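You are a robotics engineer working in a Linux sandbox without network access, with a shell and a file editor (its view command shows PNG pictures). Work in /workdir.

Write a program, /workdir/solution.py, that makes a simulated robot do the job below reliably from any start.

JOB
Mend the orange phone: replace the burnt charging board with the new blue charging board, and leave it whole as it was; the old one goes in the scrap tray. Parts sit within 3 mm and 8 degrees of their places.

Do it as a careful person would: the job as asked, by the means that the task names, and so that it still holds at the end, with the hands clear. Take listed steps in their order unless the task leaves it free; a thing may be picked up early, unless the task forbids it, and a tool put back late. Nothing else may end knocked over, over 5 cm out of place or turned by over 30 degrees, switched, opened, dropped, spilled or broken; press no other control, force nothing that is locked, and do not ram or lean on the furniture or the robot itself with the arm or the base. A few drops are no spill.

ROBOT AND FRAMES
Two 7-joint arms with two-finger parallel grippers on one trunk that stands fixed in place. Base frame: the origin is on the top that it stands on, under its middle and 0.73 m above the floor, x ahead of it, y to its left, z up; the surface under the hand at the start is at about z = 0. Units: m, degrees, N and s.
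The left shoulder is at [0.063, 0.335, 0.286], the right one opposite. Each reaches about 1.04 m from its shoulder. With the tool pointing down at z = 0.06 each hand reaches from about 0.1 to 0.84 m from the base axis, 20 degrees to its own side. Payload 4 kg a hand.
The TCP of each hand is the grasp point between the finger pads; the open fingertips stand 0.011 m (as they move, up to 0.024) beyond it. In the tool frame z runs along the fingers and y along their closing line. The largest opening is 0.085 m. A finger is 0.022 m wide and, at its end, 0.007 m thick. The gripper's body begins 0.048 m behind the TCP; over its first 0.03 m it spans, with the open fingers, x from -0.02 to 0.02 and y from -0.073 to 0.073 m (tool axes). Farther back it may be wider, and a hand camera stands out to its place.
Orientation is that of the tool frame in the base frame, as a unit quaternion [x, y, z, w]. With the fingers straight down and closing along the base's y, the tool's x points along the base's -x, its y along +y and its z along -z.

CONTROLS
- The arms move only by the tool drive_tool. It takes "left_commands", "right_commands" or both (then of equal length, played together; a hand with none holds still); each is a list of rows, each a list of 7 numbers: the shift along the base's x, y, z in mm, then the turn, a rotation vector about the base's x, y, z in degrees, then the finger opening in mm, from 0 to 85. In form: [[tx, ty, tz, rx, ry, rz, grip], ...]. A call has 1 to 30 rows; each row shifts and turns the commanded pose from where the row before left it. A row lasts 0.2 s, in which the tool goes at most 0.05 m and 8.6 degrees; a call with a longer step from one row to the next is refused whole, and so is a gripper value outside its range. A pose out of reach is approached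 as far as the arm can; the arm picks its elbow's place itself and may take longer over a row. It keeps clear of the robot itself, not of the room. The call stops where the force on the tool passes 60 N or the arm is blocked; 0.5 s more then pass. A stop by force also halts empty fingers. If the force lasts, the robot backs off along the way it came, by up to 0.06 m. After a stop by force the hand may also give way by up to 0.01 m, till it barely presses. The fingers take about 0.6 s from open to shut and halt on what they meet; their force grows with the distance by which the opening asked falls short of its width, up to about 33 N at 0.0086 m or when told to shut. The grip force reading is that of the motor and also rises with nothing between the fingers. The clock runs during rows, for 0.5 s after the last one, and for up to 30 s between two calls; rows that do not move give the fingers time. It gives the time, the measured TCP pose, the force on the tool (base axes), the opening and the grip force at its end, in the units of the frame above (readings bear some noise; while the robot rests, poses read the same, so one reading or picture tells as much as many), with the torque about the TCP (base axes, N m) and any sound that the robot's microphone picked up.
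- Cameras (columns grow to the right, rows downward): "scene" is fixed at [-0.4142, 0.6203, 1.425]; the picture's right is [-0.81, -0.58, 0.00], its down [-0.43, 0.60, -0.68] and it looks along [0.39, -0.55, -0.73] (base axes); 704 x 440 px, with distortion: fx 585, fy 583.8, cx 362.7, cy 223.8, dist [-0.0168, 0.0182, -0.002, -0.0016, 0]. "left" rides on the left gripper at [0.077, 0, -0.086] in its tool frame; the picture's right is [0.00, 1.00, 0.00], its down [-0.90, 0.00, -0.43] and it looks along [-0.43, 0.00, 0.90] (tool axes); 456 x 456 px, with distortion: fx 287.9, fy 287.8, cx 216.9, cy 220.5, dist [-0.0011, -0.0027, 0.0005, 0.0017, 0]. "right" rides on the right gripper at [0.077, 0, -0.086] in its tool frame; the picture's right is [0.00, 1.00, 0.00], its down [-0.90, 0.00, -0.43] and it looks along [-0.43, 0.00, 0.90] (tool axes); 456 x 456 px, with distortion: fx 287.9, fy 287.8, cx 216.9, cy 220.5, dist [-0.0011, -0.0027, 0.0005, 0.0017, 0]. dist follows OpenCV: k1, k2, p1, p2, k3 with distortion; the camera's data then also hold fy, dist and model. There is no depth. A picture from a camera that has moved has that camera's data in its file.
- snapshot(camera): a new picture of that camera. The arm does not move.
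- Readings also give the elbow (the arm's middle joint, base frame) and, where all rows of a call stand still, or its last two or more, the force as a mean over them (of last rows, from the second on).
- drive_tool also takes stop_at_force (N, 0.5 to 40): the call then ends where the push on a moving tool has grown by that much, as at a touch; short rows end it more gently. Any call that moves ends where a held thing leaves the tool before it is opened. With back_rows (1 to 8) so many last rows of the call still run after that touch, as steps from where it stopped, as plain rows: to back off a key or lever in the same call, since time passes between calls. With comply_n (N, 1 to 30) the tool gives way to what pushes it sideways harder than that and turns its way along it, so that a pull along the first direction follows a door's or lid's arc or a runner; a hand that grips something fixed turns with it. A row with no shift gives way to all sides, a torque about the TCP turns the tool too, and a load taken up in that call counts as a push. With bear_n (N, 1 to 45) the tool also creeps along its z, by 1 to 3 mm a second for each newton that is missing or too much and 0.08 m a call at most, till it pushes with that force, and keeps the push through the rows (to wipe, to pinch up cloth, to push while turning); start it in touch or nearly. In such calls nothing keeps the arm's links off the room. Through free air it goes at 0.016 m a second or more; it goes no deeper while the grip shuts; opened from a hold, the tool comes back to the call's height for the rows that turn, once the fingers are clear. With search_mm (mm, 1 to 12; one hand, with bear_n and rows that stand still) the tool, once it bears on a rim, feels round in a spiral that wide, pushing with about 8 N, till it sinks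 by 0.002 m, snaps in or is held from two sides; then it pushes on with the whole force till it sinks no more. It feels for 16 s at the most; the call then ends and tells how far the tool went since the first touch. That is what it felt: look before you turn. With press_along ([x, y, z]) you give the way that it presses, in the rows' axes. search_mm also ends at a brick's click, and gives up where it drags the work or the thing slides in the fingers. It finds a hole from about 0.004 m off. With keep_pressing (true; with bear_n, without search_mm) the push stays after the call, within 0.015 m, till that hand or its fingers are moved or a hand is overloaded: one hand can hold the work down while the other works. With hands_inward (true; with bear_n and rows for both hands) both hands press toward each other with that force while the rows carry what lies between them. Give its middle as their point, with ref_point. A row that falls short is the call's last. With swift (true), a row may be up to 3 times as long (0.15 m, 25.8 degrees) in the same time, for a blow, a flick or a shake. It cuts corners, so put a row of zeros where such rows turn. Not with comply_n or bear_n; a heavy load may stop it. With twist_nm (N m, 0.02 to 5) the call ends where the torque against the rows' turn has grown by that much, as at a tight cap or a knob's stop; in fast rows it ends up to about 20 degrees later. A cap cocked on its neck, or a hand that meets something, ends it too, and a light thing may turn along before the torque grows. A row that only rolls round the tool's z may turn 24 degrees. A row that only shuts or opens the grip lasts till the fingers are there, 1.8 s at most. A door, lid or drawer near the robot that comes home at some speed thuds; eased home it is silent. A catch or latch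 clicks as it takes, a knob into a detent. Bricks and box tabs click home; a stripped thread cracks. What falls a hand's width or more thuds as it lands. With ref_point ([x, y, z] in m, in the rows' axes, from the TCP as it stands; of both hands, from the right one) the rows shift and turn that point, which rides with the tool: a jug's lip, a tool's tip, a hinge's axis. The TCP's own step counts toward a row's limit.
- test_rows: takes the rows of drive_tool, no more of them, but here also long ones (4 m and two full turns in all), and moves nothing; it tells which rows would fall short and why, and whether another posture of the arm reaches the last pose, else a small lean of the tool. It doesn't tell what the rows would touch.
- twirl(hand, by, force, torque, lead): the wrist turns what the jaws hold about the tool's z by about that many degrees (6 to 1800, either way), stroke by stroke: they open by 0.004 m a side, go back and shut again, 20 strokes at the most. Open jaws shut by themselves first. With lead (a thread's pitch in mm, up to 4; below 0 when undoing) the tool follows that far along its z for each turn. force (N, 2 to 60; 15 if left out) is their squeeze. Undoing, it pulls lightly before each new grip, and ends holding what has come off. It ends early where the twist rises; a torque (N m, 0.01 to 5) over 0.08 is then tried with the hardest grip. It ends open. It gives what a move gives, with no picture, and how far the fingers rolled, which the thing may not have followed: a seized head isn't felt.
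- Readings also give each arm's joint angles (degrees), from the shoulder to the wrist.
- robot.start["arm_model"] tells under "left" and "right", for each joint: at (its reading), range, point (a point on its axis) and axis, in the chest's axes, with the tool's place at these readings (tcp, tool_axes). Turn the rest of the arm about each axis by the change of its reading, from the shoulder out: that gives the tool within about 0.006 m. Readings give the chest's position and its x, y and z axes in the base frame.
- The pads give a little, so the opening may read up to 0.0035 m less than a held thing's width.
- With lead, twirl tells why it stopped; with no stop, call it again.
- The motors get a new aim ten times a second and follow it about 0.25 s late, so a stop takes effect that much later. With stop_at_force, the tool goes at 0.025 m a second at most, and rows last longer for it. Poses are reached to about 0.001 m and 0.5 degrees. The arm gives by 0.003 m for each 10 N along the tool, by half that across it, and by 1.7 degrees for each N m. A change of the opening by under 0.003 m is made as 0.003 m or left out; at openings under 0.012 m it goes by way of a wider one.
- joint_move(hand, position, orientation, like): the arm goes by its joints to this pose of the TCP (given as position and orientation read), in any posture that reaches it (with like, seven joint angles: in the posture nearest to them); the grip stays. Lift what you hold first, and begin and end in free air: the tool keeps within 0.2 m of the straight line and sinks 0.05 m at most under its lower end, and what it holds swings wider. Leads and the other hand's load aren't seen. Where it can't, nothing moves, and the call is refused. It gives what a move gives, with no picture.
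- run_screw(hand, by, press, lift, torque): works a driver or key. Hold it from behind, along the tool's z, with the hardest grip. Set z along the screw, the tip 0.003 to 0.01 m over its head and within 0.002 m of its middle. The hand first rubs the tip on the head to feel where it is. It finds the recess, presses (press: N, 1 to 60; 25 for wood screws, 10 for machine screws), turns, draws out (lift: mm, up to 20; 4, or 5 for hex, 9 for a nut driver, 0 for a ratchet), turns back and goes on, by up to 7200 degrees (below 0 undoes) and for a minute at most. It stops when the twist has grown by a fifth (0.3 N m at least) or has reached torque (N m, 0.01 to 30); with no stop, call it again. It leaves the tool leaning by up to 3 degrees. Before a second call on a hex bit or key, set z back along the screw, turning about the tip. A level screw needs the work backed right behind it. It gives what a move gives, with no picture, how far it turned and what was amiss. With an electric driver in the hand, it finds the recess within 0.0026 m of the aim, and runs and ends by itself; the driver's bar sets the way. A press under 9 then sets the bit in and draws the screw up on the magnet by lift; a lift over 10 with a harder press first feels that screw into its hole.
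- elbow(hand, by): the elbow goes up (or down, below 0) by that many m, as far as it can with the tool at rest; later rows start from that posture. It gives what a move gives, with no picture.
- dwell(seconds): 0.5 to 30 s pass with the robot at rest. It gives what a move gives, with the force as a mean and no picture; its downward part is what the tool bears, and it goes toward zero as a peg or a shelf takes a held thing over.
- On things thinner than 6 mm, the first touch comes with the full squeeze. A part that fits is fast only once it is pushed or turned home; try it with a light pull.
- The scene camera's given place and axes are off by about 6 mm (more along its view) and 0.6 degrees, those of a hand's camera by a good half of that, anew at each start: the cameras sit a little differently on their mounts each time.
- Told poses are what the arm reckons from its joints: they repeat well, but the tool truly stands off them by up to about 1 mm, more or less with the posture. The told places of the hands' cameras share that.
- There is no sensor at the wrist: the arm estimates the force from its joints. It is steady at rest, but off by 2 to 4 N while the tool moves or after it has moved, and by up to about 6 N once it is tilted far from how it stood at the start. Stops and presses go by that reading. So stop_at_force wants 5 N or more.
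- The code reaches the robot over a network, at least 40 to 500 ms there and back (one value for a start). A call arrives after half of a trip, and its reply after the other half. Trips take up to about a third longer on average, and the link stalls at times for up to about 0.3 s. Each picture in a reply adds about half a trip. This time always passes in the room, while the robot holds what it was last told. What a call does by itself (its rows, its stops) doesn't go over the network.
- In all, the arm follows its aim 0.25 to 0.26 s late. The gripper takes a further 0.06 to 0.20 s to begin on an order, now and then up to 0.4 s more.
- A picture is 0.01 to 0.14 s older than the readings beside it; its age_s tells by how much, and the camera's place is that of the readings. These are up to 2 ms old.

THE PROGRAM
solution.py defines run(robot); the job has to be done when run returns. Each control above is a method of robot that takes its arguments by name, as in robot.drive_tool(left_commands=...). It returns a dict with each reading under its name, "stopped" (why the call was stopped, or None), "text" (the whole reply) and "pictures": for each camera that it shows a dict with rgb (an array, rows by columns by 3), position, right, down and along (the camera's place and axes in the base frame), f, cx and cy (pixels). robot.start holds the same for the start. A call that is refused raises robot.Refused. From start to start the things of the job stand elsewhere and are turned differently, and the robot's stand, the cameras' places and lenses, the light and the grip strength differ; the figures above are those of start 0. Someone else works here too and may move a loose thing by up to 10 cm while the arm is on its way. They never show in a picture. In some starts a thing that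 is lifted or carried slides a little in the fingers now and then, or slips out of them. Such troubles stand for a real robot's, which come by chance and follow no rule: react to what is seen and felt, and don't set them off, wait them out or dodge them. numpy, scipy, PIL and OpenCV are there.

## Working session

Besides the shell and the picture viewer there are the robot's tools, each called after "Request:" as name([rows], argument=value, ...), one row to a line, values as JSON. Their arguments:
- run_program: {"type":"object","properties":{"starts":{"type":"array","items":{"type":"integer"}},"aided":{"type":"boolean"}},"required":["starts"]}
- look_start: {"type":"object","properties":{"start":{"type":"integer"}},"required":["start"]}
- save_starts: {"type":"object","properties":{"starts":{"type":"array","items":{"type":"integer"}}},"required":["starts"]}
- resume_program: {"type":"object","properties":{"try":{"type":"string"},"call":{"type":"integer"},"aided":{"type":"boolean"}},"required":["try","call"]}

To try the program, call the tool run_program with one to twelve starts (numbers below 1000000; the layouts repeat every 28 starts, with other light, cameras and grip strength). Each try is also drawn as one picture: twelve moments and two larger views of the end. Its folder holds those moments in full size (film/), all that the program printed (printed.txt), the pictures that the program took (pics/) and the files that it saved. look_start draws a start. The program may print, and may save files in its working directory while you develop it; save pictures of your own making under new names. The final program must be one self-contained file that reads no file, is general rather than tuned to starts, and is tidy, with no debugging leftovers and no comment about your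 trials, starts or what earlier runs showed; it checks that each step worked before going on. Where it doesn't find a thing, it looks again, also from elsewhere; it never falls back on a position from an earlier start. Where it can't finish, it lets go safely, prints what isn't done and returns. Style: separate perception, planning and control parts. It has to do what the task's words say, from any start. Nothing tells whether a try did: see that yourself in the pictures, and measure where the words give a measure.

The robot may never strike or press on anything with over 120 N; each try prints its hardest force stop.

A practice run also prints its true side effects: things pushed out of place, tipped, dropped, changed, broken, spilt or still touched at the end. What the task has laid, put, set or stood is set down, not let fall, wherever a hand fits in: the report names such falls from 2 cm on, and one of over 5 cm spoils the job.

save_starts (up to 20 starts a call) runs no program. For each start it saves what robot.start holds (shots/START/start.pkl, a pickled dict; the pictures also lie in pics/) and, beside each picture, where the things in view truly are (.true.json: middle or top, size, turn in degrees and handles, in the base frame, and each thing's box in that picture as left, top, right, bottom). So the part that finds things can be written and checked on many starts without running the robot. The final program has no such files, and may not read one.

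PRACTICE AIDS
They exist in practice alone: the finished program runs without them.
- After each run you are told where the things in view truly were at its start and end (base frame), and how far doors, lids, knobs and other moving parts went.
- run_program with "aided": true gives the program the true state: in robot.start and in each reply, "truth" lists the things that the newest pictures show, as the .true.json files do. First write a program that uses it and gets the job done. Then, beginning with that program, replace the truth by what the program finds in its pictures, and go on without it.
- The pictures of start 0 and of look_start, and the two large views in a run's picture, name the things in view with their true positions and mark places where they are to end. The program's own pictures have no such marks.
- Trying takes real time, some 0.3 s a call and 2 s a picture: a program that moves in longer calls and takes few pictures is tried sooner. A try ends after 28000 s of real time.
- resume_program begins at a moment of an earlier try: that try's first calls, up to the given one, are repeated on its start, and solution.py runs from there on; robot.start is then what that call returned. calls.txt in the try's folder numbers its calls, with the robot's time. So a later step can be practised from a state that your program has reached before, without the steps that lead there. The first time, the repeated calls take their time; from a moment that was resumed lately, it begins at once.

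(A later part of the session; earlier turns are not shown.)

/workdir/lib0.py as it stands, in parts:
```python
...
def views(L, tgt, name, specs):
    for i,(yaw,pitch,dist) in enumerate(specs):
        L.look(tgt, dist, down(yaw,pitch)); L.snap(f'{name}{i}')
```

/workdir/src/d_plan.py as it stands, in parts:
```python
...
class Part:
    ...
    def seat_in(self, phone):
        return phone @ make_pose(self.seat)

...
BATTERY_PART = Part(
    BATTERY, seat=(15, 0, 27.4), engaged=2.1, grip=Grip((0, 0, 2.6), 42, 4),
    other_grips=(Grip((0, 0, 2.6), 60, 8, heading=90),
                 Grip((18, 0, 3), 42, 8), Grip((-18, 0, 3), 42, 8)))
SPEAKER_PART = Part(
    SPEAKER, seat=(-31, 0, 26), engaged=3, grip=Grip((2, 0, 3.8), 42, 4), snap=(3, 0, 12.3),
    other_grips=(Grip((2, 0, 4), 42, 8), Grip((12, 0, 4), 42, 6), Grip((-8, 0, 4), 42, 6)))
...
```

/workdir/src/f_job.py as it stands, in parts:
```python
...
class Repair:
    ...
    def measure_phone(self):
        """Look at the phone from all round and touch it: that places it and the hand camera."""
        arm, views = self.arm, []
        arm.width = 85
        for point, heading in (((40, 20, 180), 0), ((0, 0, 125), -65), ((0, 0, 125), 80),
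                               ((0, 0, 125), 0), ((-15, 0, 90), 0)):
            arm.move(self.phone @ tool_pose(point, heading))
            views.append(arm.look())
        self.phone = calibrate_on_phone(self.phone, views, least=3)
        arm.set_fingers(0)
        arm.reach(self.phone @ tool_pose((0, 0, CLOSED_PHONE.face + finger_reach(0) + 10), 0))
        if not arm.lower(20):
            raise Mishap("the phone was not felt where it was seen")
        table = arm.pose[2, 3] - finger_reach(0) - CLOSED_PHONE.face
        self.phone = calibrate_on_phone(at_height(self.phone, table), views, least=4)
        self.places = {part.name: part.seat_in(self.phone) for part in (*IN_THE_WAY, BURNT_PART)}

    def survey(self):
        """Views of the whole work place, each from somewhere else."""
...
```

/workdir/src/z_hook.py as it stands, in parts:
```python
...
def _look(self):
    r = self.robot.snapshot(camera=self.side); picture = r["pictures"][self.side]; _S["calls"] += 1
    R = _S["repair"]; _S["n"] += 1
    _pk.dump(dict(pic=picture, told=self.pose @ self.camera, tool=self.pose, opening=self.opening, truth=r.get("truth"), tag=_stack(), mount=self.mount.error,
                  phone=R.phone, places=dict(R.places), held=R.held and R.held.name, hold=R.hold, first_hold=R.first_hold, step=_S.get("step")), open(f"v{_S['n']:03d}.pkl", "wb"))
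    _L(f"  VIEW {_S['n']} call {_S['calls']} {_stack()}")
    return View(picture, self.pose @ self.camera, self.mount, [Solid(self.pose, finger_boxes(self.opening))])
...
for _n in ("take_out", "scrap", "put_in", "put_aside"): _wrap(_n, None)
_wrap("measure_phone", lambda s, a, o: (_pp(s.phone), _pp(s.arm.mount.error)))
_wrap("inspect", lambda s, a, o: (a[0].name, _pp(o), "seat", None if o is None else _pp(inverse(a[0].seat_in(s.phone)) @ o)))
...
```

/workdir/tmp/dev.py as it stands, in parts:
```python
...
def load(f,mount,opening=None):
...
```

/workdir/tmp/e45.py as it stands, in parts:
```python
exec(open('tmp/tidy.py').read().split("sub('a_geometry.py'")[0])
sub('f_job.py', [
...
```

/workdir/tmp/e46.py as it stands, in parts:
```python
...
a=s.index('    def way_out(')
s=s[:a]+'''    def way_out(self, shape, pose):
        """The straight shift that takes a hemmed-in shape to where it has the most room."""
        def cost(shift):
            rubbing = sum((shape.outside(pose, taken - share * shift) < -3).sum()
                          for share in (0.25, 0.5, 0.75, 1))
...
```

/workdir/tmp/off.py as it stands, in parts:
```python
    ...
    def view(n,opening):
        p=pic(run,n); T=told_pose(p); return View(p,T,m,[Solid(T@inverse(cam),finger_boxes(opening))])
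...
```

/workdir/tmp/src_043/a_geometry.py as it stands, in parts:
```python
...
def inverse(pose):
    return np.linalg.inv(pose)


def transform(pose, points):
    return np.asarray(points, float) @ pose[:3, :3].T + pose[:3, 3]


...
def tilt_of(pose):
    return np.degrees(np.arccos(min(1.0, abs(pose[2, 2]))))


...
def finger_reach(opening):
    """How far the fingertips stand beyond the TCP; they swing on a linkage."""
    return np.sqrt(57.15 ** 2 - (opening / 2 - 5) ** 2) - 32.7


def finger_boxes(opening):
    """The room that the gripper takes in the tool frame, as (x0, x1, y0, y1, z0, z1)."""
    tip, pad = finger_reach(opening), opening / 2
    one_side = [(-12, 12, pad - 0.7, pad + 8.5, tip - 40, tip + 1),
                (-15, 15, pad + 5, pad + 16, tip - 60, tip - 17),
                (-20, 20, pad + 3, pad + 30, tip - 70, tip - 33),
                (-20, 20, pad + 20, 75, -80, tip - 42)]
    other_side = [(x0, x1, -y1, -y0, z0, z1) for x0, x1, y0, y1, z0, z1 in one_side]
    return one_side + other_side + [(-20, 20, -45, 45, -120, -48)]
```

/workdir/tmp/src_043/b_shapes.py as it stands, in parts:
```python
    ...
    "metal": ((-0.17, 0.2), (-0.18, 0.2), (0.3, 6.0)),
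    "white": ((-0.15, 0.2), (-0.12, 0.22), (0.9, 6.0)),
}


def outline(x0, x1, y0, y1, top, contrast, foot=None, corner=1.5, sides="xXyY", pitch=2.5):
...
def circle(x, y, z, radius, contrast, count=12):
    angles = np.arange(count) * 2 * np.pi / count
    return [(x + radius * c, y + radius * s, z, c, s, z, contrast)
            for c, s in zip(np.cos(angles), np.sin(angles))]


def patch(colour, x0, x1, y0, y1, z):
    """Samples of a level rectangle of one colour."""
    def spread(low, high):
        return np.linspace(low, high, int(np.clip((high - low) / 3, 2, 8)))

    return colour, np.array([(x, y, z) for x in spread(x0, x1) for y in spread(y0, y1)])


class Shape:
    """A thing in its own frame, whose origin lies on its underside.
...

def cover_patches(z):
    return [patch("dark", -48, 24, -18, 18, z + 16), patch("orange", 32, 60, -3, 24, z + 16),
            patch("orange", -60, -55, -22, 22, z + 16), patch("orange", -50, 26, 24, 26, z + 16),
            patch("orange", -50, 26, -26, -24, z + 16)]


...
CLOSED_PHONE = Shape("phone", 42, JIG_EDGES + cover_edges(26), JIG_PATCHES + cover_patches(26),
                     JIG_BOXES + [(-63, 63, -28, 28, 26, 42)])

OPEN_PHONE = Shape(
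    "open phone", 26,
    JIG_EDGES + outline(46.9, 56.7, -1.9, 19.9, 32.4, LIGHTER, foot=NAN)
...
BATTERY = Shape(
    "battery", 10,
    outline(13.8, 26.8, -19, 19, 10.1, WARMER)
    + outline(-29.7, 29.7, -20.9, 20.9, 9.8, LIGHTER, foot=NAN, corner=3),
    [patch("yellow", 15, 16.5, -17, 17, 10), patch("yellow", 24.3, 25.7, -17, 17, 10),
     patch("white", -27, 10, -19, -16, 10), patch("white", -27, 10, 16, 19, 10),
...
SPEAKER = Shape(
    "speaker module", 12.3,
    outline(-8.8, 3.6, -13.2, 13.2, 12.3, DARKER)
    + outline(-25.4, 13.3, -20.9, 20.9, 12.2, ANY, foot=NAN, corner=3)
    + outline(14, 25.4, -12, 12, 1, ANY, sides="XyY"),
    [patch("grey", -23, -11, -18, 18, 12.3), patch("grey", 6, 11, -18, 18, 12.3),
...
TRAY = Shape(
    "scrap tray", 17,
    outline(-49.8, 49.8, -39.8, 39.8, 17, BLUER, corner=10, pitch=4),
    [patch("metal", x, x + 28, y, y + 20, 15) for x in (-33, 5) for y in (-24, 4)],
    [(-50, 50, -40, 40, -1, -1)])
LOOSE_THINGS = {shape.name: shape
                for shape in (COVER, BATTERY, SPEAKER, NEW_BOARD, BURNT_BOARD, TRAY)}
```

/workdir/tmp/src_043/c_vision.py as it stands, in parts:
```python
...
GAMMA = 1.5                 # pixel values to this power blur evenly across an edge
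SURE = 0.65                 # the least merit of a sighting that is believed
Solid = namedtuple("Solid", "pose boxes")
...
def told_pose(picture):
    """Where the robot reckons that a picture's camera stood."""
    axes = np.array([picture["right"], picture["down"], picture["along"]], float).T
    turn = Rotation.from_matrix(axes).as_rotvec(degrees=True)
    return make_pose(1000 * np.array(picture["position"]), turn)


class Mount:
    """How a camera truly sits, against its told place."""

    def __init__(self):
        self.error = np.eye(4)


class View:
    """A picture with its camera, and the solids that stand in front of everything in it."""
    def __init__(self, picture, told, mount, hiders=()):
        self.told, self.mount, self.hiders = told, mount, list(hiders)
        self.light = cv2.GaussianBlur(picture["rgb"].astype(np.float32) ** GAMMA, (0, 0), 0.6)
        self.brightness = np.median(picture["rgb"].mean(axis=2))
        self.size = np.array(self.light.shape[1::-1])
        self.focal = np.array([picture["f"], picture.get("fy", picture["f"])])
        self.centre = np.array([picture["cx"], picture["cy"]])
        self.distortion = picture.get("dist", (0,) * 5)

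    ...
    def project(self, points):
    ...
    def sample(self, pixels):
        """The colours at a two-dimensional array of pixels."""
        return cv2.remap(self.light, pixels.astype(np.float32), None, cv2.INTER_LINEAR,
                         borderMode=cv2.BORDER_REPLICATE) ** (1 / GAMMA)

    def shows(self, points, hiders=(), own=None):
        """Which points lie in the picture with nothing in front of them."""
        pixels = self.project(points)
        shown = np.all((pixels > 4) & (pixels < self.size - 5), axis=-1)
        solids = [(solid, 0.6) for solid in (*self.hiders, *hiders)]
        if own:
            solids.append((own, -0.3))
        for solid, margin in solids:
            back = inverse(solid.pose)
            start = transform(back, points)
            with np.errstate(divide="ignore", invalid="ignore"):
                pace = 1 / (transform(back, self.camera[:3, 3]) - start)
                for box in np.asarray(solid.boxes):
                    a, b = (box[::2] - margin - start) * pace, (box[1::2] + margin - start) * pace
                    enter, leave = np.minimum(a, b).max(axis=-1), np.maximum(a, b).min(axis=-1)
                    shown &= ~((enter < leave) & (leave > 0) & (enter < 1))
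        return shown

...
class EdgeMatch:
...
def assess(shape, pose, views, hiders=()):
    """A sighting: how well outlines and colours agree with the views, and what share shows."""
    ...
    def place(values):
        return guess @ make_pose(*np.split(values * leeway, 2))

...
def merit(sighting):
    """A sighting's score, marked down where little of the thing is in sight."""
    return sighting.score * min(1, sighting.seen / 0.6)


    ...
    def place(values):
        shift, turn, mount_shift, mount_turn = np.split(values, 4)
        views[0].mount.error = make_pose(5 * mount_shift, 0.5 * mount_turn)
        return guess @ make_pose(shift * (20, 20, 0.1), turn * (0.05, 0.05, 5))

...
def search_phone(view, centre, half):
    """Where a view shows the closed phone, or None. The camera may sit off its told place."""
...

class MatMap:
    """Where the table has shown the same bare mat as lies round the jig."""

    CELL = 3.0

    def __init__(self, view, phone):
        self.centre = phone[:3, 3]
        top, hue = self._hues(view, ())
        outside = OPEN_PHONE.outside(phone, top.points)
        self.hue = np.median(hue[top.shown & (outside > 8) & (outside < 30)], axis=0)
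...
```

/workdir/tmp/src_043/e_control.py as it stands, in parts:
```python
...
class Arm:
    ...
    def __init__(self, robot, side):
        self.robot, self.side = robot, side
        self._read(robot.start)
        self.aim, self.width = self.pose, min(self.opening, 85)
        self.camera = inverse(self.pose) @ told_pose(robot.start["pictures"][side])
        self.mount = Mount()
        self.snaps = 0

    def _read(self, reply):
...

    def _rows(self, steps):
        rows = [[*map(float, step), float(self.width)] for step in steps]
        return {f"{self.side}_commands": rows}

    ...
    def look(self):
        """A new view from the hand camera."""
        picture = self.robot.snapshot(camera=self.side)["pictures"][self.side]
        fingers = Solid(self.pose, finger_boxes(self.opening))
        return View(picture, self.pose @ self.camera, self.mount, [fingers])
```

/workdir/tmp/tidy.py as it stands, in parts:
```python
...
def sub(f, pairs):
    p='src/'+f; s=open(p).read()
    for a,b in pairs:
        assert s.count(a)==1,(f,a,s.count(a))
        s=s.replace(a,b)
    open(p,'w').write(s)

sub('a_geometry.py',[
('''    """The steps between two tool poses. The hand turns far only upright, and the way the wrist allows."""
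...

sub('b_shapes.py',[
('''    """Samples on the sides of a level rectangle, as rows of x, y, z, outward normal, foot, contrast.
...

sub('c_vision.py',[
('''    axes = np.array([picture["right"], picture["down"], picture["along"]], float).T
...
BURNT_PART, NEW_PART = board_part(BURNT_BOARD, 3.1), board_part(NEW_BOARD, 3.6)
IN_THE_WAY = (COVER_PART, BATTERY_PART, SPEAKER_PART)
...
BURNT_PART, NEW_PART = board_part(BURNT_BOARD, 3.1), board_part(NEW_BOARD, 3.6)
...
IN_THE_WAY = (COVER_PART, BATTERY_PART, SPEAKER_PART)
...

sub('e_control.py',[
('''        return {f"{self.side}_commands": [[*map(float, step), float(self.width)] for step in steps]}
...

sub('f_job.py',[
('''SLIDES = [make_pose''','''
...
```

Request:
save_starts(starts=[1100,1101,1102,1103,1104,1105,1106,1107,1108,1109,1110,1111,1112,1113,1114,1115,1116,1117,1118,1119])

```text
shots/1100: start.pkl, pics/000_scene.true.json, pics/000_right.true.json, pics/000_left.true.json
shots/1101: start.pkl, pics/000_scene.true.json, pics/000_right.true.json, pics/000_left.true.json
shots/1102: start.pkl, pics/000_scene.true.json, pics/000_right.true.json, pics/000_left.true.json
shots/1103: start.pkl, pics/000_scene.true.json, pics/000_right.true.json, pics/000_left.true.json
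shots/1104: start.pkl, pics/000_scene.true.json, pics/000_right.true.json, pics/000_left.true.json
shots/1105: start.pkl, pics/000_scene.true.json, pics/000_right.true.json, pics/000_left.true.json
shots/1106: start.pkl, pics/000_scene.true.json, pics/000_right.true.json, pics/000_left.true.json
shots/1107: start.pkl, pics/000_scene.true.json, pics/000_right.true.json, pics/000_left.true.json
shots/1108: start.pkl, pics/000_scene.true.json, pics/000_right.true.json, pics/000_left.true.json
shots/1109: start.pkl, pics/000_scene.true.json, pics/000_right.true.json, pics/000_left.true.json
shots/1110: start.pkl, pics/000_scene.true.json, pics/000_right.true.json, pics/000_left.true.json
shots/1111: start.pkl, pics/000_scene.true.json, pics/000_right.true.json, pics/000_left.true.json
shots/1112: start.pkl, pics/000_scene.true.json, pics/000_right.true.json, pics/000_left.true.json
shots/1113: start.pkl, pics/000_scene.true.json, pics/000_right.true.json, pics/000_left.true.json
shots/1114: start.pkl, pics/000_scene.true.json, pics/000_right.true.json, pics/000_left.true.json
shots/1115: start.pkl, pics/000_scene.true.json, pics/000_right.true.json, pics/000_left.true.json
shots/1116: start.pkl, pics/000_scene.true.json, pics/000_right.true.json, pics/000_left.true.json
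shots/1117: start.pkl, pics/000_scene.true.json, pics/000_right.true.json, pics/000_left.true.json
shots/1118: start.pkl, pics/000_scene.true.json, pics/000_right.true.json, pics/000_left.true.json
shots/1119: start.pkl, pics/000_scene.true.json, pics/000_right.true.json, pics/000_left.true.json
```

Request:
save_starts(starts=[1120,1121,1122,1123,1124,1125,1126,1127,1128,1129,1130,1131,1132,1133,1134,1135,1136,1137,1138,151])

```text
shots/1120: start.pkl, pics/000_scene.true.json, pics/000_right.true.json, pics/000_left.true.json
shots/1121: start.pkl, pics/000_scene.true.json, pics/000_right.true.json, pics/000_left.true.json
shots/1122: start.pkl, pics/000_scene.true.json, pics/000_right.true.json, pics/000_left.true.json
shots/1123: start.pkl, pics/000_scene.true.json, pics/000_right.true.json, pics/000_left.true.json
shots/1124: start.pkl, pics/000_scene.true.json, pics/000_right.true.json, pics/000_left.true.json
shots/1125: start.pkl, pics/000_scene.true.json, pics/000_right.true.json, pics/000_left.true.json
shots/1126: start.pkl, pics/000_scene.true.json, pics/000_right.true.json, pics/000_left.true.json
shots/1127: start.pkl, pics/000_scene.true.json, pics/000_right.true.json, pics/000_left.true.json
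shots/1128: start.pkl, pics/000_scene.true.json, pics/000_right.true.json, pics/000_left.true.json
shots/1129: start.pkl, pics/000_scene.true.json, pics/000_right.true.json, pics/000_left.true.json
shots/1130: start.pkl, pics/000_scene.true.json, pics/000_right.true.json, pics/000_left.true.json
shots/1131: start.pkl, pics/000_scene.true.json, pics/000_right.true.json, pics/000_left.true.json
shots/1132: start.pkl, pics/000_scene.true.json, pics/000_right.true.json, pics/000_left.true.json
shots/1133: start.pkl, pics/000_scene.true.json, pics/000_right.true.json, pics/000_left.true.json
shots/1134: start.pkl, pics/000_scene.true.json, pics/000_right.true.json, pics/000_left.true.json
shots/1135: start.pkl, pics/000_scene.true.json, pics/000_right.true.json, pics/000_left.true.json
shots/1136: start.pkl, pics/000_scene.true.json, pics/000_right.true.json, pics/000_left.true.json
shots/1137: start.pkl, pics/000_scene.true.json, pics/000_right.true.json, pics/000_left.true.json
shots/1138: start.pkl, pics/000_scene.true.json, pics/000_right.true.json, pics/000_left.true.json
shots/151: start.pkl, pics/000_scene.true.json, pics/000_right.true.json, pics/000_left.true.json
```

```bash
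cd /workdir && cat > tmp/cast2.py <<'EOF'
import glob,pickle,numpy as np,cv2
np.set_printoptions(precision=2,suppress=True,linewidth=170)
rows={}
for d in glob.glob('shots/*'):
    s=pickle.load(open(d+'/start.pkl','rb')); out=[]
    for cam in ('left','right'):
        im=s['pictures'][cam]['rgb'].astype(float)
        f=np.concatenate([im[400:450,20:110].reshape(-1,3),im[400:450,340:430].reshape(-1,3)]).mean(0); l=np.log(f+6)
        out+=[l[0]-l[1],l[1]-l[2],f.mean(),np.median(im.mean(2))]
    im=s['pictures']['scene']['rgb'].astype(float); l=np.log(im.reshape(-1,3).mean(0)); out+=[l[0]-l[1],l[1]-l[2],im.mean()]
    g=s['pictures']['left']['rgb'].astype(np.float32).mean(2); hp=g-cv2.GaussianBlur(g,(0,0),1.5)
    out+=[np.median(abs(hp[400:450,20:110]))*1.5, np.percentile(abs(hp),99)/np.median(g)*100]
    rows[int(d.split('/')[1])]=np.array(out)
A=np.array(list(rows.values())); N=np.array(list(rows))
print(len(A)); print('Lrg Lgb Lf Lmed | Rrg Rgb Rf Rmed | Srg Sgb Smean | grain sharp')
print('mean',A.mean(0)); print('sd  ',A.std(0))
for c,name in ((0,'rg'),(1,'gb'),(2,'finger'),(11,'grain'),(12,'sharp')):
    o=np.argsort(A[:,c]); print(name)
    for i in (*o[:3],*o[-(6 if c==0 else 3):]): print('  ',N[i],A[i])
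pickle.dump(rows,open('tmp/cast2.pkl','wb'))
EOF
python tmp/cast2.py
```

```text
180
Lrg Lgb Lf Lmed | Rrg Rgb Rf Rmed | Srg Sgb Smean | grain sharp
mean [  0.11  -0.05  37.85 101.23   0.1   -0.06  33.52 116.76   0.11   0.08 102.09   1.4   39.  ]
sd   [ 0.05  0.09 15.28 19.75  0.05  0.08 12.48 18.72  0.04  0.04 12.73  0.61 10.33]
rg
   1000 [ -0.02  -0.23  33.36 126.     0.14  -0.    39.46 156.     0.11   0.09 124.75   1.1   42.75]
   17 [  0.    -0.14  36.48 102.33   0.05  -0.13  35.18 169.67   0.08   0.05 114.97   1.34  31.77]
   1010 [  0.02   0.05  85.47 111.33   0.1   -0.1   22.99  98.67   0.08   0.04  78.04   4.98  29.58]
   1042 [  0.19  -0.04  41.81 110.67   0.18  -0.02  22.16 111.     0.18   0.14  74.47   1.56  54.27]
   1124 [  0.19  -0.18  32.65 100.     0.16  -0.12  23.37 111.33   0.1    0.05 105.94   1.46  39.89]
   1071 [ 0.2  -0.06 23.93 90.    0.13 -0.05 21.3  87.33  0.11  0.11 87.37  0.78 37.68]
   1126 [  0.21  -0.05  33.85 121.     0.13  -0.1   33.89 121.33   0.07   0.01 103.87   1.68  44.47]
   1079 [  0.25  -0.03  35.21  85.     0.17   0.02  24.94 110.     0.14   0.08 110.7    0.77  45.38]
   151 [  0.4    0.1   23.18  94.33   0.12  -0.05  28.65 101.67   0.16   0.15 114.69   1.5   46.24]
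gb
   1092 [  0.09  -0.24  27.45 119.33   0.1   -0.17  32.24 118.67   0.08   0.04  86.13   2.09  48.49]
   1017 [  0.08  -0.24  36.34 105.     0.06  -0.14  29.44 104.67   0.1    0.08 102.75   1.84  33.89]
   1000 [ -0.02  -0.23  33.36 126.     0.14  -0.    39.46 156.     0.11   0.09 124.75   1.1   42.75]
   1028 [  0.1    0.13  48.47 108.     0.09  -0.11  25.25 103.67   0.14   0.16  84.94   0.86  29.03]
   1108 [  0.11   0.15  66.47  97.33   0.12   0.13  64.06 120.     0.13   0.17  98.35   1.24  40.36]
   1087 [  0.18   0.19  41.97  87.     0.18  -0.11  28.66 120.33   0.19   0.21  80.7    0.97  40.95]
finger
   1003 [  0.15  -0.13  19.16  59.33   0.09  -0.16  22.5  110.     0.05   0.04  85.     0.73  46.26]
   1058 [  0.13  -0.04  19.25  61.     0.1   -0.05  30.7  119.     0.12   0.07 104.83   1.92  35.04]
   1045 [  0.15  -0.04  20.19  81.33   0.12   0.1   38.57 139.33   0.08   0.09  82.45   0.75  22.41]
   1010 [  0.02   0.05  85.47 111.33   0.1   -0.1   22.99  98.67   0.08   0.04  78.04   4.98  29.58]
   1026 [  0.04   0.05  95.71 143.33   0.09  -0.08  27.63 117.33   0.1    0.07  96.8    2.42  32.5 ]
   37 [  0.04  -0.   102.8  138.33   0.03  -0.04  52.63 148.33   0.07   0.01 116.58   1.28  29.88]
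grain
   1072 [  0.11  -0.15  28.14 100.67   0.12  -0.14  20.75  93.67   0.12   0.09  88.85   0.61  23.97]
   1059 [  0.13  -0.08  29.65 114.33   0.12  -0.    29.56 140.67   0.1    0.07  91.46   0.64  29.24]
   33 [  0.1   -0.1   24.55  90.     0.12  -0.07  25.2  104.33   0.11   0.04 108.12   0.65  42.61]
   1134 [  0.08   0.09  68.03 116.     0.13  -0.1   29.37 129.     0.09   0.11  97.84   2.61  43.24]
   1097 [  0.1    0.07  70.55 106.     0.09  -0.05  22.53  98.     0.08   0.03  93.75   4.41  31.18]
   1010 [  0.02   0.05  85.47 111.33   0.1   -0.1   22.99  98.67   0.08   0.04  78.04   4.98  29.58]
sharp
   1100 [  0.08  -0.06  30.65 124.67   0.04  -0.07  25.12 122.67   0.05   0.03  99.21   0.84  19.87]
   1005 [  0.06   0.08  81.84 125.67   0.15  -0.13  29.81 103.33   0.09   0.04  89.3    0.91  20.09]
   1045 [  0.15  -0.04  20.19  81.33   0.12   0.1   38.57 139.33   0.08   0.09  82.45   0.75  22.41]
   1119 [  0.11  -0.1   23.85  68.33   0.13  -0.1   26.26 110.67   0.12   0.07 105.     1.89  62.14]
   1105 [  0.1   -0.06  38.23  84.33   0.07  -0.08  35.98 128.33   0.12   0.03  82.37   2.18  65.99]
   1133 [  0.08  -0.21  34.14  75.33   0.11  -0.07  33.68 121.     0.08   0.05  94.28   1.27  71.64]
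```

```bash
cd /workdir && python - <<'EOF'
import pickle,numpy as np,cv2
ims=[pickle.load(open(f'shots/{n}/start.pkl','rb'))['pictures']['left']['rgb'] for n in (151,1079,37,1000)]
ims+=[pickle.load(open(f'runs/{n}/v001.pkl','rb'))['pic']['rgb'] for n in ('045_start151','045_start153','045_start155','023_start52')]
ims=[np.uint8(255*(i/255)**0.6)[::1,::1] for i in ims]
im=np.vstack([np.hstack(ims[:4]),np.hstack(ims[4:])])
cv2.imwrite('tmp/a.png',cv2.resize(im,None,fx=0.75,fy=0.75,interpolation=cv2.INTER_AREA)[...,::-1])
EOF
```

```text
(no output)
```

View /workdir/tmp/a.png

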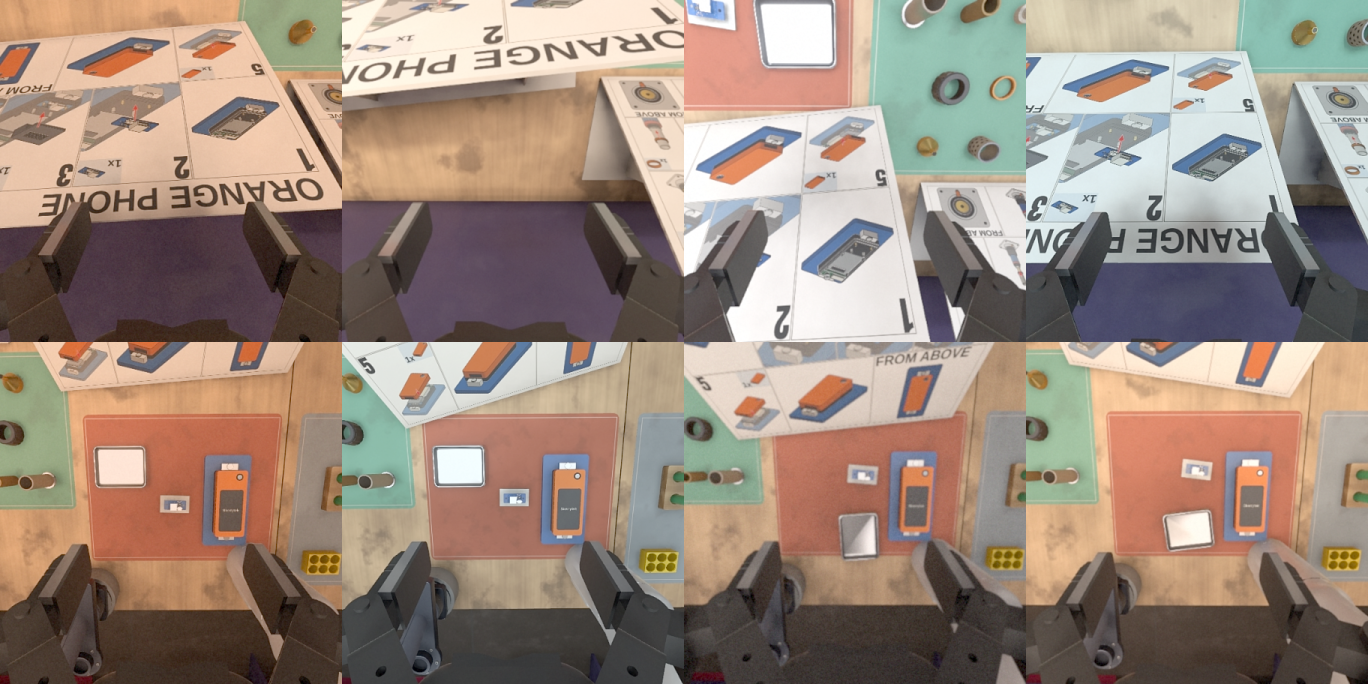

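```bash
cd /workdir && ls runs/045_start151/pics | head -4; cat > tmp/cast3.py <<'EOF'
exec(open('tmp/data.py').read())
seen=pickle.load(open('tmp/cast.pkl','rb'))
def corners(rgb): return np.concatenate([rgb[-50:,:45],rgb[-50:,-45:]]).reshape(-1,3).astype(float).mean(0)
def at(v,P,pts):
    p=transform(P,pts); p=p[v.shows(p)]
    return v.sample(v.project(p)[None])[0].mean(0)
D=[]
for st,(d,r) in seen.items():
    last=pickle.load(open(d+'/v014.pkl','rb')); m=Mount(); m.error=last['mount']; ph=last['phone']
    vs=[load(f,m) for f in sorted(glob.glob(d+'/v*.pkl'))[:20]]
    cal=[v for v in vs if 'measure_phone' in v.d['tag']]
    bat=[v for v in vs if v.d.get('step') and v.d['step'][0]=='take_out' and v.d['step'][1]=='battery' and 'inspect' in v.d['tag']]
    s=cv2.imread(f'shots/{st}/pics/000_left.png') if os.path.exists(f'shots/{st}') else cv2.imread(d+'/pics/000_left.png')
    D.append(dict(st=st,start=corners(s[...,::-1]) if s is not None else np.full(3,np.nan),first=corners(vs[0].rgb),cal=corners(cal[3].rgb),dark=at(cal[3],ph,CLOSED_PHONE.patches[3][1]),
      white=at(bat[0],BATTERY_PART.seat_in(ph),BATTERY.patches[2][1]),grey=at(bat[0],SPEAKER_PART.seat_in(ph),SPEAKER.patches[1][1])))
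pickle.dump(D,open('tmp/cast3.pkl','wb'))
EOF
python tmp/cast3.py; cat > tmp/cast4.py <<'EOF'
import pickle,numpy as np
np.set_printoptions(precision=3,suppress=True,linewidth=170)
D=pickle.load(open('tmp/cast3.pkl','rb')); i151=[d['st'] for d in D].index(151)
for c in (0,6,14,20):
    def H(k): l=np.log(np.array([d[k] for d in D])+c); return l[:,:2]-l[:,1:]
    for ref in ('start','first','cal','dark'):
        out=[]
        for k in ('white','grey','dark'):
            e=H(k)-H(ref); out.append(f"{k} sd {np.nanstd(e,0)} 151 {e[i151]-np.nanmean(e,0)}")
        print(c,ref,np.isfinite(H(ref)[:,0]).sum(),'mean',np.nanmedian(H(ref),0),*out)
EOF
python tmp/cast4.py
```

```text
000_left.json
000_left.png
000_right.json
000_right.png
0 start 99 mean [0.122 0.042] white sd [0.036 0.123] 151 [-0.116 -0.174] grey sd [0.036 0.122] 151 [-0.093 -0.164] dark sd [0.035 0.12 ] 151 [-0.065 -0.126]
0 first 99 mean [0.09  0.048] white sd [0.039 0.019] 151 [-0.102 -0.118] grey sd [0.037 0.018] 151 [-0.078 -0.107] dark sd [0.036 0.015] 151 [-0.051 -0.07 ]
0 cal 99 mean [0.158 0.097] white sd [0.029 0.065] 151 [-0.114 -0.176] grey sd [0.028 0.064] 151 [-0.091 -0.165] dark sd [0.024 0.063] 151 [-0.063 -0.128]
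0 dark 99 mean [0.028 0.005] white sd [0.01 0.01] 151 [-0.051 -0.048] grey sd [0.006 0.007] 151 [-0.028 -0.037] dark sd [0. 0.] 151 [0. 0.]
6 start 99 mean [0.103 0.038] white sd [0.026 0.1  ] 151 [-0.055 -0.094] grey sd [0.026 0.099] 151 [-0.039 -0.087] dark sd [0.026 0.098] 151 [-0.029 -0.069]
6 first 99 mean [0.076 0.04 ] white sd [0.032 0.013] 151 [-0.046 -0.054] grey sd [0.032 0.012] 151 [-0.031 -0.048] dark sd [0.031 0.011] 151 [-0.021 -0.029]
6 cal 99 mean [0.132 0.079] white sd [0.018 0.05 ] 151 [-0.057 -0.088] grey sd [0.017 0.05 ] 151 [-0.042 -0.081] dark sd [0.016 0.05 ] 151 [-0.032 -0.063]
6 dark 99 mean [0.025 0.004] white sd [0.006 0.007] 151 [-0.026 -0.025] grey sd [0.004 0.005] 151 [-0.01  -0.019] dark sd [0. 0.] 151 [0. 0.]
14 start 99 mean [0.084 0.034] white sd [0.019 0.08 ] 151 [-0.008 -0.041] grey sd [0.019 0.08 ] 151 [-0.    -0.038] dark sd [0.019 0.079] 151 [-0.005 -0.034]
14 first 99 mean [0.063 0.033] white sd [0.027 0.01 ] 151 [-0.003 -0.012] grey sd [0.027 0.009] 151 [ 0.005 -0.009] dark sd [0.027 0.009] 151 [-0.    -0.006]
14 cal 99 mean [0.105 0.064] white sd [0.011 0.039] 151 [-0.013 -0.032] grey sd [0.012 0.04 ] 151 [-0.005 -0.029] dark sd [0.011 0.04 ] 151 [-0.01  -0.026]
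14 dark 99 mean [0.022 0.004] white sd [0.004 0.005] 151 [-0.003 -0.006] grey sd [0.003 0.004] 151 [ 0.005 -0.004] dark sd [0. 0.] 151 [0. 0.]
20 start 99 mean [0.075 0.031] white sd [0.016 0.07 ] 151 [ 0.013 -0.019] grey sd [0.017 0.07 ] 151 [ 0.016 -0.018] dark sd [0.016 0.069] 151 [ 0.004 -0.021]
20 first 99 mean [0.055 0.03 ] white sd [0.025 0.009] 151 [0.017 0.005] grey sd [0.025 0.009] 151 [0.02  0.006] dark sd [0.024 0.008] 151 [0.008 0.003]
20 cal 99 mean [0.093 0.056] white sd [0.01  0.034] 151 [ 0.007 -0.01 ] grey sd [0.011 0.035] 151 [ 0.011 -0.009] dark sd [0.01  0.035] 151 [-0.002 -0.012]
20 dark 99 mean [0.021 0.003] white sd [0.004 0.005] 151 [0.009 0.002] grey sd [0.003 0.004] 151 [0.012 0.003] dark sd [0. 0.] 151 [0. 0.]
```

```bash
cd /workdir && cat > tmp/e46.py <<'EOF'
exec(open('tmp/tidy.py').read().split("sub('a_geometry.py'")[0])
sub('b_shapes.py', [
('''def cover_patches(z):
    return [patch("dark", -48, 24, -18, 18, z + 16), patch("orange", 32, 60, -3, 24, z + 16),
''','''def cover_panel(z):
    return patch("dark", -48, 24, -18, 18, z + 16)


def cover_patches(z):
    return [cover_panel(z), patch("orange", 32, 60, -3, 24, z + 16),
'''),
])
sub('c_vision.py', [
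('''SURE = 0.65 ''','''PEDESTAL = 14               # a colour cast scales pixel values once this is added to them
SURE = 0.65 '''),
('''    """How a camera truly sits, against its told place."""

    def __init__(self):
        self.error = np.eye(4)
''','''    """How a camera truly sits, against its told place, and the gains that undo its colour cast."""

    def __init__(self):
        self.error, self.gains = np.eye(4), np.ones(3, np.float32)
'''),
('''        self.light = cv2.GaussianBlur(picture["rgb"].astype(np.float32) ** GAMMA, (0, 0), 0.6)
        self.brightness = np.median(picture["rgb"].mean(axis=2))
''','''        rgb = ((picture["rgb"].astype(np.float32) + PEDESTAL) * mount.gains - PEDESTAL).clip(0)
        self.light = cv2.GaussianBlur(rgb ** GAMMA, (0, 0), 0.6)
        self.brightness = np.median(rgb.mean(axis=2))
'''),
('''class MatMap:
''','''def balance_on_phone(phone, view):
    """Correct the camera's colour cast on the cover's panel, which is a neutral grey."""
    _, panel = cover_panel(26)
    grey = np.median(view.sample(view.project(transform(phone, panel))[None])[0], axis=0)
    view.mount.gains *= (grey.mean() + PEDESTAL) / (grey + PEDESTAL)


class MatMap:
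'''),
])
sub('f_job.py', [
('''        self.places = {part.name: part.seat_in(self.phone) for part in (*IN_THE_WAY, BURNT_PART)}
''','''        self.places = {part.name: part.seat_in(self.phone) for part in (*IN_THE_WAY, BURNT_PART)}
        balance_on_phone(self.phone, views[-2])
'''),
])
EOF
python tmp/e46.py && cat > tmp/cast5.py <<'EOF'
exec(open('tmp/data.py').read())
def casted(f,m,rg,gb):
    d=pickle.load(open(f,'rb')); g=np.exp([rg,0,-gb]); g/=g.mean()
    pic=dict(d['pic']); pic['rgb']=np.uint8(np.clip((pic['rgb']+14.)*g-14,0,255))
    v=View(pic,d['told'],m,[Solid(d['tool'],finger_boxes(d['opening']))]); v.d=d; return v
for run in ('045_start153','045_start155','045_start157'):
    d='runs/'+run; last=pickle.load(open(d+'/v014.pkl','rb')); ph=last['phone']
    for rg,gb in ((0,0),(.22,.16),(.3,.22),(.4,.3),(-.22,-.16),(-.3,-.22),(-.4,-.3),(.22,-.2),(-.22,.2)):
        m=Mount(); m.error=last['mount']; vs=[casted(f'{d}/v{i:03d}.pkl',m,rg,gb) for i in range(1,7)]
        print(run,rg,gb,np.array([merit(assess(CLOSED_PHONE,ph,[v])) for v in vs]),'found' if search_phone(vs[0],(220,-150,0),300) is not None else 'NOT FOUND',[int(search_phone(v,ph[:3,3],30) is not None) for v in vs[1:]])
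EOF
python tmp/cast5.py
```

```text
045_start153 0 0 [0.87 0.91 0.87 0.9  0.96 0.93] found [1, 1, 1, 1, 1]
045_start153 0.22 0.16 [0.87 0.92 0.91 0.94 0.89 0.85] found [1, 1, 1, 1, 1]
045_start153 0.3 0.22 [0.66 0.63 0.72 0.81 0.59 0.61] found [0, 1, 1, 0, 0]
045_start153 0.4 0.3 [0.49 0.5  0.47 0.65 0.48 0.49] NOT FOUND [0, 0, 0, 0, 0]
045_start153 -0.22 -0.16 [0.37 0.35 0.39 0.58 0.48 0.51] NOT FOUND [0, 0, 0, 0, 0]
045_start153 -0.3 -0.22 [0.34 0.32 0.32 0.32 0.36 0.33] NOT FOUND [0, 0, 0, 0, 0]
045_start153 -0.4 -0.3 [0.34 0.35 0.31 0.31 0.36 0.35] NOT FOUND [0, 0, 0, 0, 0]
045_start153 0.22 -0.2 [0.45 0.49 0.47 0.77 0.59 0.61] NOT FOUND [0, 0, 1, 0, 0]
045_start153 -0.22 0.2 [0.3  0.33 0.37 0.55 0.41 0.43] NOT FOUND [0, 0, 0, 0, 0]
045_start155 0 0 [0.67 0.92 0.92 0.93 0.93 0.84] found [1, 1, 1, 1, 1]
045_start155 0.22 0.16 [0.42 0.53 0.5  0.73 0.51 0.5 ] NOT FOUND [0, 0, 1, 0, 0]
045_start155 0.3 0.22 [0.4  0.49 0.46 0.57 0.48 0.46] NOT FOUND [0, 0, 0, 0, 0]
045_start155 0.4 0.3 [0.4  0.45 0.38 0.2  0.41 0.23] NOT FOUND [0, 0, 0, 0, 0]
045_start155 -0.22 -0.16 [0.54 0.75 0.85 0.84 0.92 0.79] found [1, 1, 1, 1, 1]
045_start155 -0.3 -0.22 [0.37 0.51 0.56 0.75 0.7  0.7 ] NOT FOUND [0, 0, 1, 1, 1]
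045_start155 -0.4 -0.3 [0.22 0.32 0.34 0.39 0.37 0.36] NOT FOUND [0, 0, 0, 0, 0]
045_start155 0.22 -0.2 [0.26 0.33 0.44 0.71 0.49 0.49] NOT FOUND [0, 0, 0, 0, 0]
045_start155 -0.22 0.2 [0.51 0.7  0.72 0.82 0.64 0.6 ] found [1, 1, 1, 1, 0]
045_start157 0 0 [0.45 0.93 0.92 0.92 0.98 0.81] found [1, 1, 1, 1, 1]
045_start157 0.22 0.16 [0.44 0.81 0.88 0.92 0.74 0.68] found [1, 1, 1, 1, 1]
045_start157 0.3 0.22 [0.31 0.55 0.63 0.8  0.53 0.5 ] NOT FOUND [0, 0, 1, 0, 0]
045_start157 0.4 0.3 [0.28 0.49 0.47 0.57 0.48 0.45] NOT FOUND [0, 0, 0, 0, 0]
045_start157 -0.22 -0.16 [0.2  0.44 0.4  0.72 0.62 0.63] NOT FOUND [0, 0, 1, 0, 1]
045_start157 -0.3 -0.22 [0.19 0.35 0.33 0.36 0.37 0.34] NOT FOUND [0, 0, 0, 0, 0]
045_start157 -0.4 -0.3 [0.2  0.36 0.32 0.32 0.36 0.33] NOT FOUND [0, 0, 0, 0, 0]
045_start157 0.22 -0.2 [0.25 0.47 0.38 0.8  0.52 0.52] NOT FOUND [0, 0, 1, 0, 0]
045_start157 -0.22 0.2 [0.17 0.38 0.39 0.71 0.46 0.45] NOT FOUND [0, 0, 0, 0, 0]
```

```bash
cd /workdir && cat > tmp/cast6.py <<'EOF'
exec(open('tmp/data.py').read())
import json
np.set_printoptions(precision=3,suppress=True,linewidth=170)
seen=pickle.load(open('tmp/cast.pkl','rb')); D={d['st']:d for d in pickle.load(open('tmp/cast3.pkl','rb'))}
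tip=finger_reach(85)
SETS={'pad':[(x,s*42.5,tip-z) for s in (-1,1) for x in (-6,-2,2,6) for z in range(6,32,3)],
      'back':[(11,s*y,tip-z) for s in (-1,1) for y in (45,47) for z in range(6,32,2)],
      'knuckle':[(14,s*y,tip-z) for s in (-1,1) for y in (44,48,52,56) for z in range(40,56,3)]}
R={}; ims=[]
for st,(d,r) in seen.items():
    v1=load(d+'/v001.pkl',Mount())
    pic=dict(v1.d['pic']); pic['rgb']=cv2.imread(d+'/pics/000_left.png')[...,::-1]
    v0=View(pic,v1.told,Mount())
    for k,P in SETS.items():
        for n,v in (('start',v0),('first',v1)):
            u=v.project(transform(v1.tool,P)); R.setdefault((k,n),[]).append(np.median(v.sample(u[None])[0],0))
    if len(ims)<3:
        im=np.uint8(255*(pic['rgb'][...,::-1]/255)**.5).copy()
        for P,c in zip(SETS.values(),((0,255,0),(255,0,0),(0,0,255))):
            for a in v0.project(transform(v1.tool,P)): cv2.circle(im,tuple(np.int32(a+.5).tolist()),1,c,-1)
        ims.append(im[230:])
cv2.imwrite('tmp/a.png',np.hstack(ims))
def H(a): l=np.log(np.array(a)+14); return l[:,:2]-l[:,1:]
ref=H([D[st]['dark'] for st in seen]); print('panel',ref.mean(0),ref.std(0))
for k,a in R.items():
    e=H(a)-ref; print(k,'mean',e.mean(0),'sd',e.std(0),'min',e.min(0),'max',e.max(0),'level',np.percentile(np.mean(a,1),[0,50,100]))
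EOF
python tmp/cast6.py
```

```text
panel [0.022 0.007] [0.039 0.033]
('pad', 'start') mean [0.067 0.038] sd [0.019 0.032] min [ 0.036 -0.041] max [0.142 0.095] level [11.389 27.568 70.303]
('pad', 'first') mean [0.129 0.098] sd [0.016 0.014] min [0.021 0.031] max [0.165 0.126] level [18.011 26.333 76.522]
('back', 'start') mean [0.075 0.053] sd [0.032 0.031] min [-0.011 -0.066] max [0.155 0.134] level [ 22.909  70.023 121.938]
('back', 'first') mean [0.046 0.043] sd [0.035 0.027] min [0.008 0.013] max [0.157 0.194] level [ 22.83   69.575 117.052]
('knuckle', 'start') mean [0.074 0.045] sd [0.02  0.037] min [ 0.015 -0.211] max [0.12  0.107] level [17.028 29.227 88.39 ]
('knuckle', 'first') mean [0.032 0.04 ] sd [0.013 0.019] min [-0.01   0.016] max [0.097 0.198] level [19.901 30.438 61.863]
```

View /workdir/tmp/a.png

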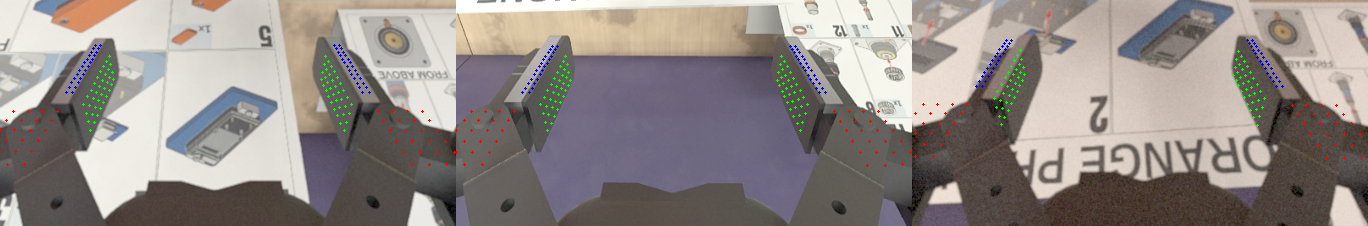

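```bash
cd /workdir && cat > tmp/e47.py <<'EOF'
exec(open('tmp/tidy.py').read().split("sub('a_geometry.py'")[0])
sub('b_shapes.py', [
('''def cover_panel(z):
    return patch("dark", -48, 24, -18, 18, z + 16)


def cover_patches(z):
    return [cover_panel(z), patch("orange", 32, 60, -3, 24, z + 16),
''','''def cover_patches(z):
    return [patch("dark", -48, 24, -18, 18, z + 16), patch("orange", 32, 60, -3, 24, z + 16),
'''),
('''OPEN_PHONE = Shape(
''','''_, GREY_PANEL = cover_patches(26)[0]

OPEN_PHONE = Shape(
'''),
('''    "white": ((-0.15, 0.2), (-0.12, 0.22), (0.9, 6.0)),
}
''','''    "white": ((-0.15, 0.2), (-0.12, 0.22), (0.9, 6.0)),
}
PAD_TINT = (1.07, 1, 0.96)  # the finger pads' red, green and blue against a neutral grey
'''),
])
sub('c_vision.py', [
('''def balance_on_phone(phone, view):
    """Correct the camera's colour cast on the cover's panel, which is a neutral grey."""
    _, panel = cover_panel(26)
    grey = np.median(view.sample(view.project(transform(phone, panel))[None])[0], axis=0)
    view.mount.gains *= (grey.mean() + PEDESTAL) / (grey + PEDESTAL)


''',''),
('''    def shows(self, points, hiders=(), own=None):
''','''    def balance(self, points, tint=1):
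        """Rid the camera's later views of its colour cast, judged by points on something grey."""
        grey = (np.median(self.sample(self.project(points)[None])[0], axis=0) + PEDESTAL) / tint
        self.mount.gains *= grey.mean() / grey

    def shows(self, points, hiders=(), own=None):
'''),
])
sub('a_geometry.py', [
('''def finger_boxes(opening):
''','''def pad_points(opening):
    """Points on the pads' gripping faces, in the tool frame."""
    depths = finger_reach(opening) - np.arange(6, 32, 3)
    return list(product((-6, -2, 2, 6), (-opening / 2, opening / 2), depths))


def finger_boxes(opening):
'''),
])
sub('e_control.py', [
('''        self.camera = inverse(self.pose) @ told_pose(robot.start["pictures"][side])
        self.mount = Mount()
        self.snaps = 0
''','''        self.mount, self.snaps = Mount(), 0
        picture = robot.start["pictures"][side]
        self.camera = inverse(self.pose) @ told_pose(picture)
        self._view(picture).balance(transform(self.pose, pad_points(self.opening)), PAD_TINT)
'''),
('''    def _rows(self, steps):
''','''    def _view(self, picture):
        fingers = Solid(self.pose, finger_boxes(self.opening))
        return View(picture, self.pose @ self.camera, self.mount, [fingers])

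    def _rows(self, steps):
'''),
('''        picture = self.robot.snapshot(camera=self.side)["pictures"][self.side]
        fingers = Solid(self.pose, finger_boxes(self.opening))
        return View(picture, self.pose @ self.camera, self.mount, [fingers])
''','''        return self._view(self.robot.snapshot(camera=self.side)["pictures"][self.side])
'''),
])
sub('f_job.py', [
('''        balance_on_phone(self.phone, views[-2])
''','''        views[-2].balance(transform(self.phone, GREY_PANEL))
'''),
])
EOF
python tmp/e47.py && sed -i 's/mount=self.mount.error,/mount=self.mount.error, gains=self.mount.gains.copy(),/; s/(_pp(s.phone), _pp(s.arm.mount.error))/(_pp(s.phone), _pp(s.arm.mount.error), s.arm.mount.gains)/' src/z_hook.py && sh build.sh && cat > tmp/cast7.py <<'EOF'
exec(open('tmp/data.py').read())
exec(open('src/f_job.py').read())
seen=pickle.load(open('tmp/cast.pkl','rb'))
SH={s.name:s for s in LOOSE_THINGS.values()}
out={}; t0=time.time()
part=int(sys.argv[1])
for st,(d,r) in list(seen.items())[part::2]:
    fs=sorted(glob.glob(d+'/v*.pkl'))[:90]; ds=[pickle.load(open(f,'rb')) for f in fs]
    err=ds[13]['mount']; ph=ds[13]['phone']
    def mk(x,m,rgb=None):
        pic=x['pic'] if rgb is None else dict(x['pic'],rgb=rgb)
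        return View(pic,x['told'],m,[Solid(x['tool'],finger_boxes(x['opening']))])
    raw=Mount(); raw.error=err; rough=Mount()
    mk(ds[0],rough,cv2.imread(d+'/pics/000_left.png')[...,::-1]).balance(transform(ds[0]['tool'],pad_points(85)),PAD_TINT); rough.error=err
    cal=[x for x in ds if 'measure_phone' in x['tag']][-5:]
    fine=Mount(); fine.error=err; fine.gains=rough.gains.copy(); mk(cal[-2],fine).balance(transform(ph,GREY_PANEL))
    for x in [ds[0]]+cal: out.setdefault('phone',[]).append((st,*[merit(assess(CLOSED_PHONE,ph,[mk(x,m)])) for m in (raw,rough)]))
    for x,nx in zip(ds,ds[1:]):
        # the second close view of an inspection: the next view knows the measured pose
        if not x['step'] or not x['step'][1]: continue
        name=x['step'][1]
        if x['tag'].endswith('inspect') and name in nx['places'] and (name not in x['places'] or not np.allclose(nx['places'][name],x['places'][name])):
            P=nx['places'][name]
            if tilt_of(P)>3: continue
            H=[Solid(ph,OPEN_PHONE.boxes)]+[Solid(p,SH[n].boxes) for n,p in x['places'].items() if n!=name]
            a=[merit(assess(SH[name],P,[mk(x,m)],H)) for m in (raw,fine)]
            if a[0]>0.6: out.setdefault(name,[]).append((st,*a))
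        if x['tag'].endswith('survey') and TRAY.name in nx['places']:
            a=[merit(assess(TRAY,nx['places'][TRAY.name],[mk(x,m)])) for m in (raw,fine)]
            if a[0]>0.6: out.setdefault('tray',[]).append((st,*a))
pickle.dump(out,open(f'tmp/cast7_{part}.pkl','wb'))
EOF
(python tmp/cast7.py 0 & python tmp/cast7.py 1; wait) 2>&1 | tail -5; python - <<'EOF'
import pickle,numpy as np
np.set_printoptions(precision=3,suppress=True,linewidth=170)
o=[pickle.load(open(f'/workdir/tmp/cast7_{i}.pkl','rb')) for i in (0,1)]
for k in o[0]:
    a=np.array(o[0][k]+o[1][k]); d=a[:,2]-a[:,1]
    print(k,len(a),'raw',np.percentile(a[:,1],[0,1,5,50]),'bal',np.percentile(a[:,2],[0,1,5,50]),'diff',np.percentile(d,[0,1,50,99,100]),'worst',a[d.argmin()])
EOF
```

```text
1726 solution.py
phone 594 raw [0.45  0.599 0.722 0.91 ] bal [0.394 0.6   0.733 0.91 ] diff [-0.149 -0.04  -0.     0.066  0.34 ] worst [76.     0.543  0.394]
tray 721 raw [0.606 0.677 0.781 0.969] bal [0.313 0.649 0.768 0.969] diff [-0.536 -0.098  0.001  0.085  0.232] worst [151.      0.849   0.313]
back cover 337 raw [0.641 0.808 0.894 0.982] bal [0.641 0.815 0.896 0.981] diff [-0.062 -0.004 -0.     0.002  0.171] worst [123.      0.951   0.889]
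battery 400 raw [0.605 0.648 0.777 0.966] bal [0.605 0.648 0.777 0.966] diff [-0.004 -0.002  0.     0.003  0.005] worst [153.      0.916   0.911]
speaker module 434 raw [0.602 0.675 0.772 0.949] bal [0.596 0.672 0.772 0.948] diff [-0.035 -0.016  0.     0.007  0.016] worst [52.     0.958  0.923]
burnt charging board 109 raw [0.883 0.91  0.931 0.972] bal [0.882 0.909 0.931 0.972] diff [-0.002 -0.001  0.     0.001  0.001] worst [77.     0.942  0.939]
new charging board 180 raw [0.634 0.643 0.69  0.944] bal [0.629 0.641 0.693 0.928] diff [-0.052 -0.037 -0.     0.049  0.086] worst [72.     0.958  0.906]
```

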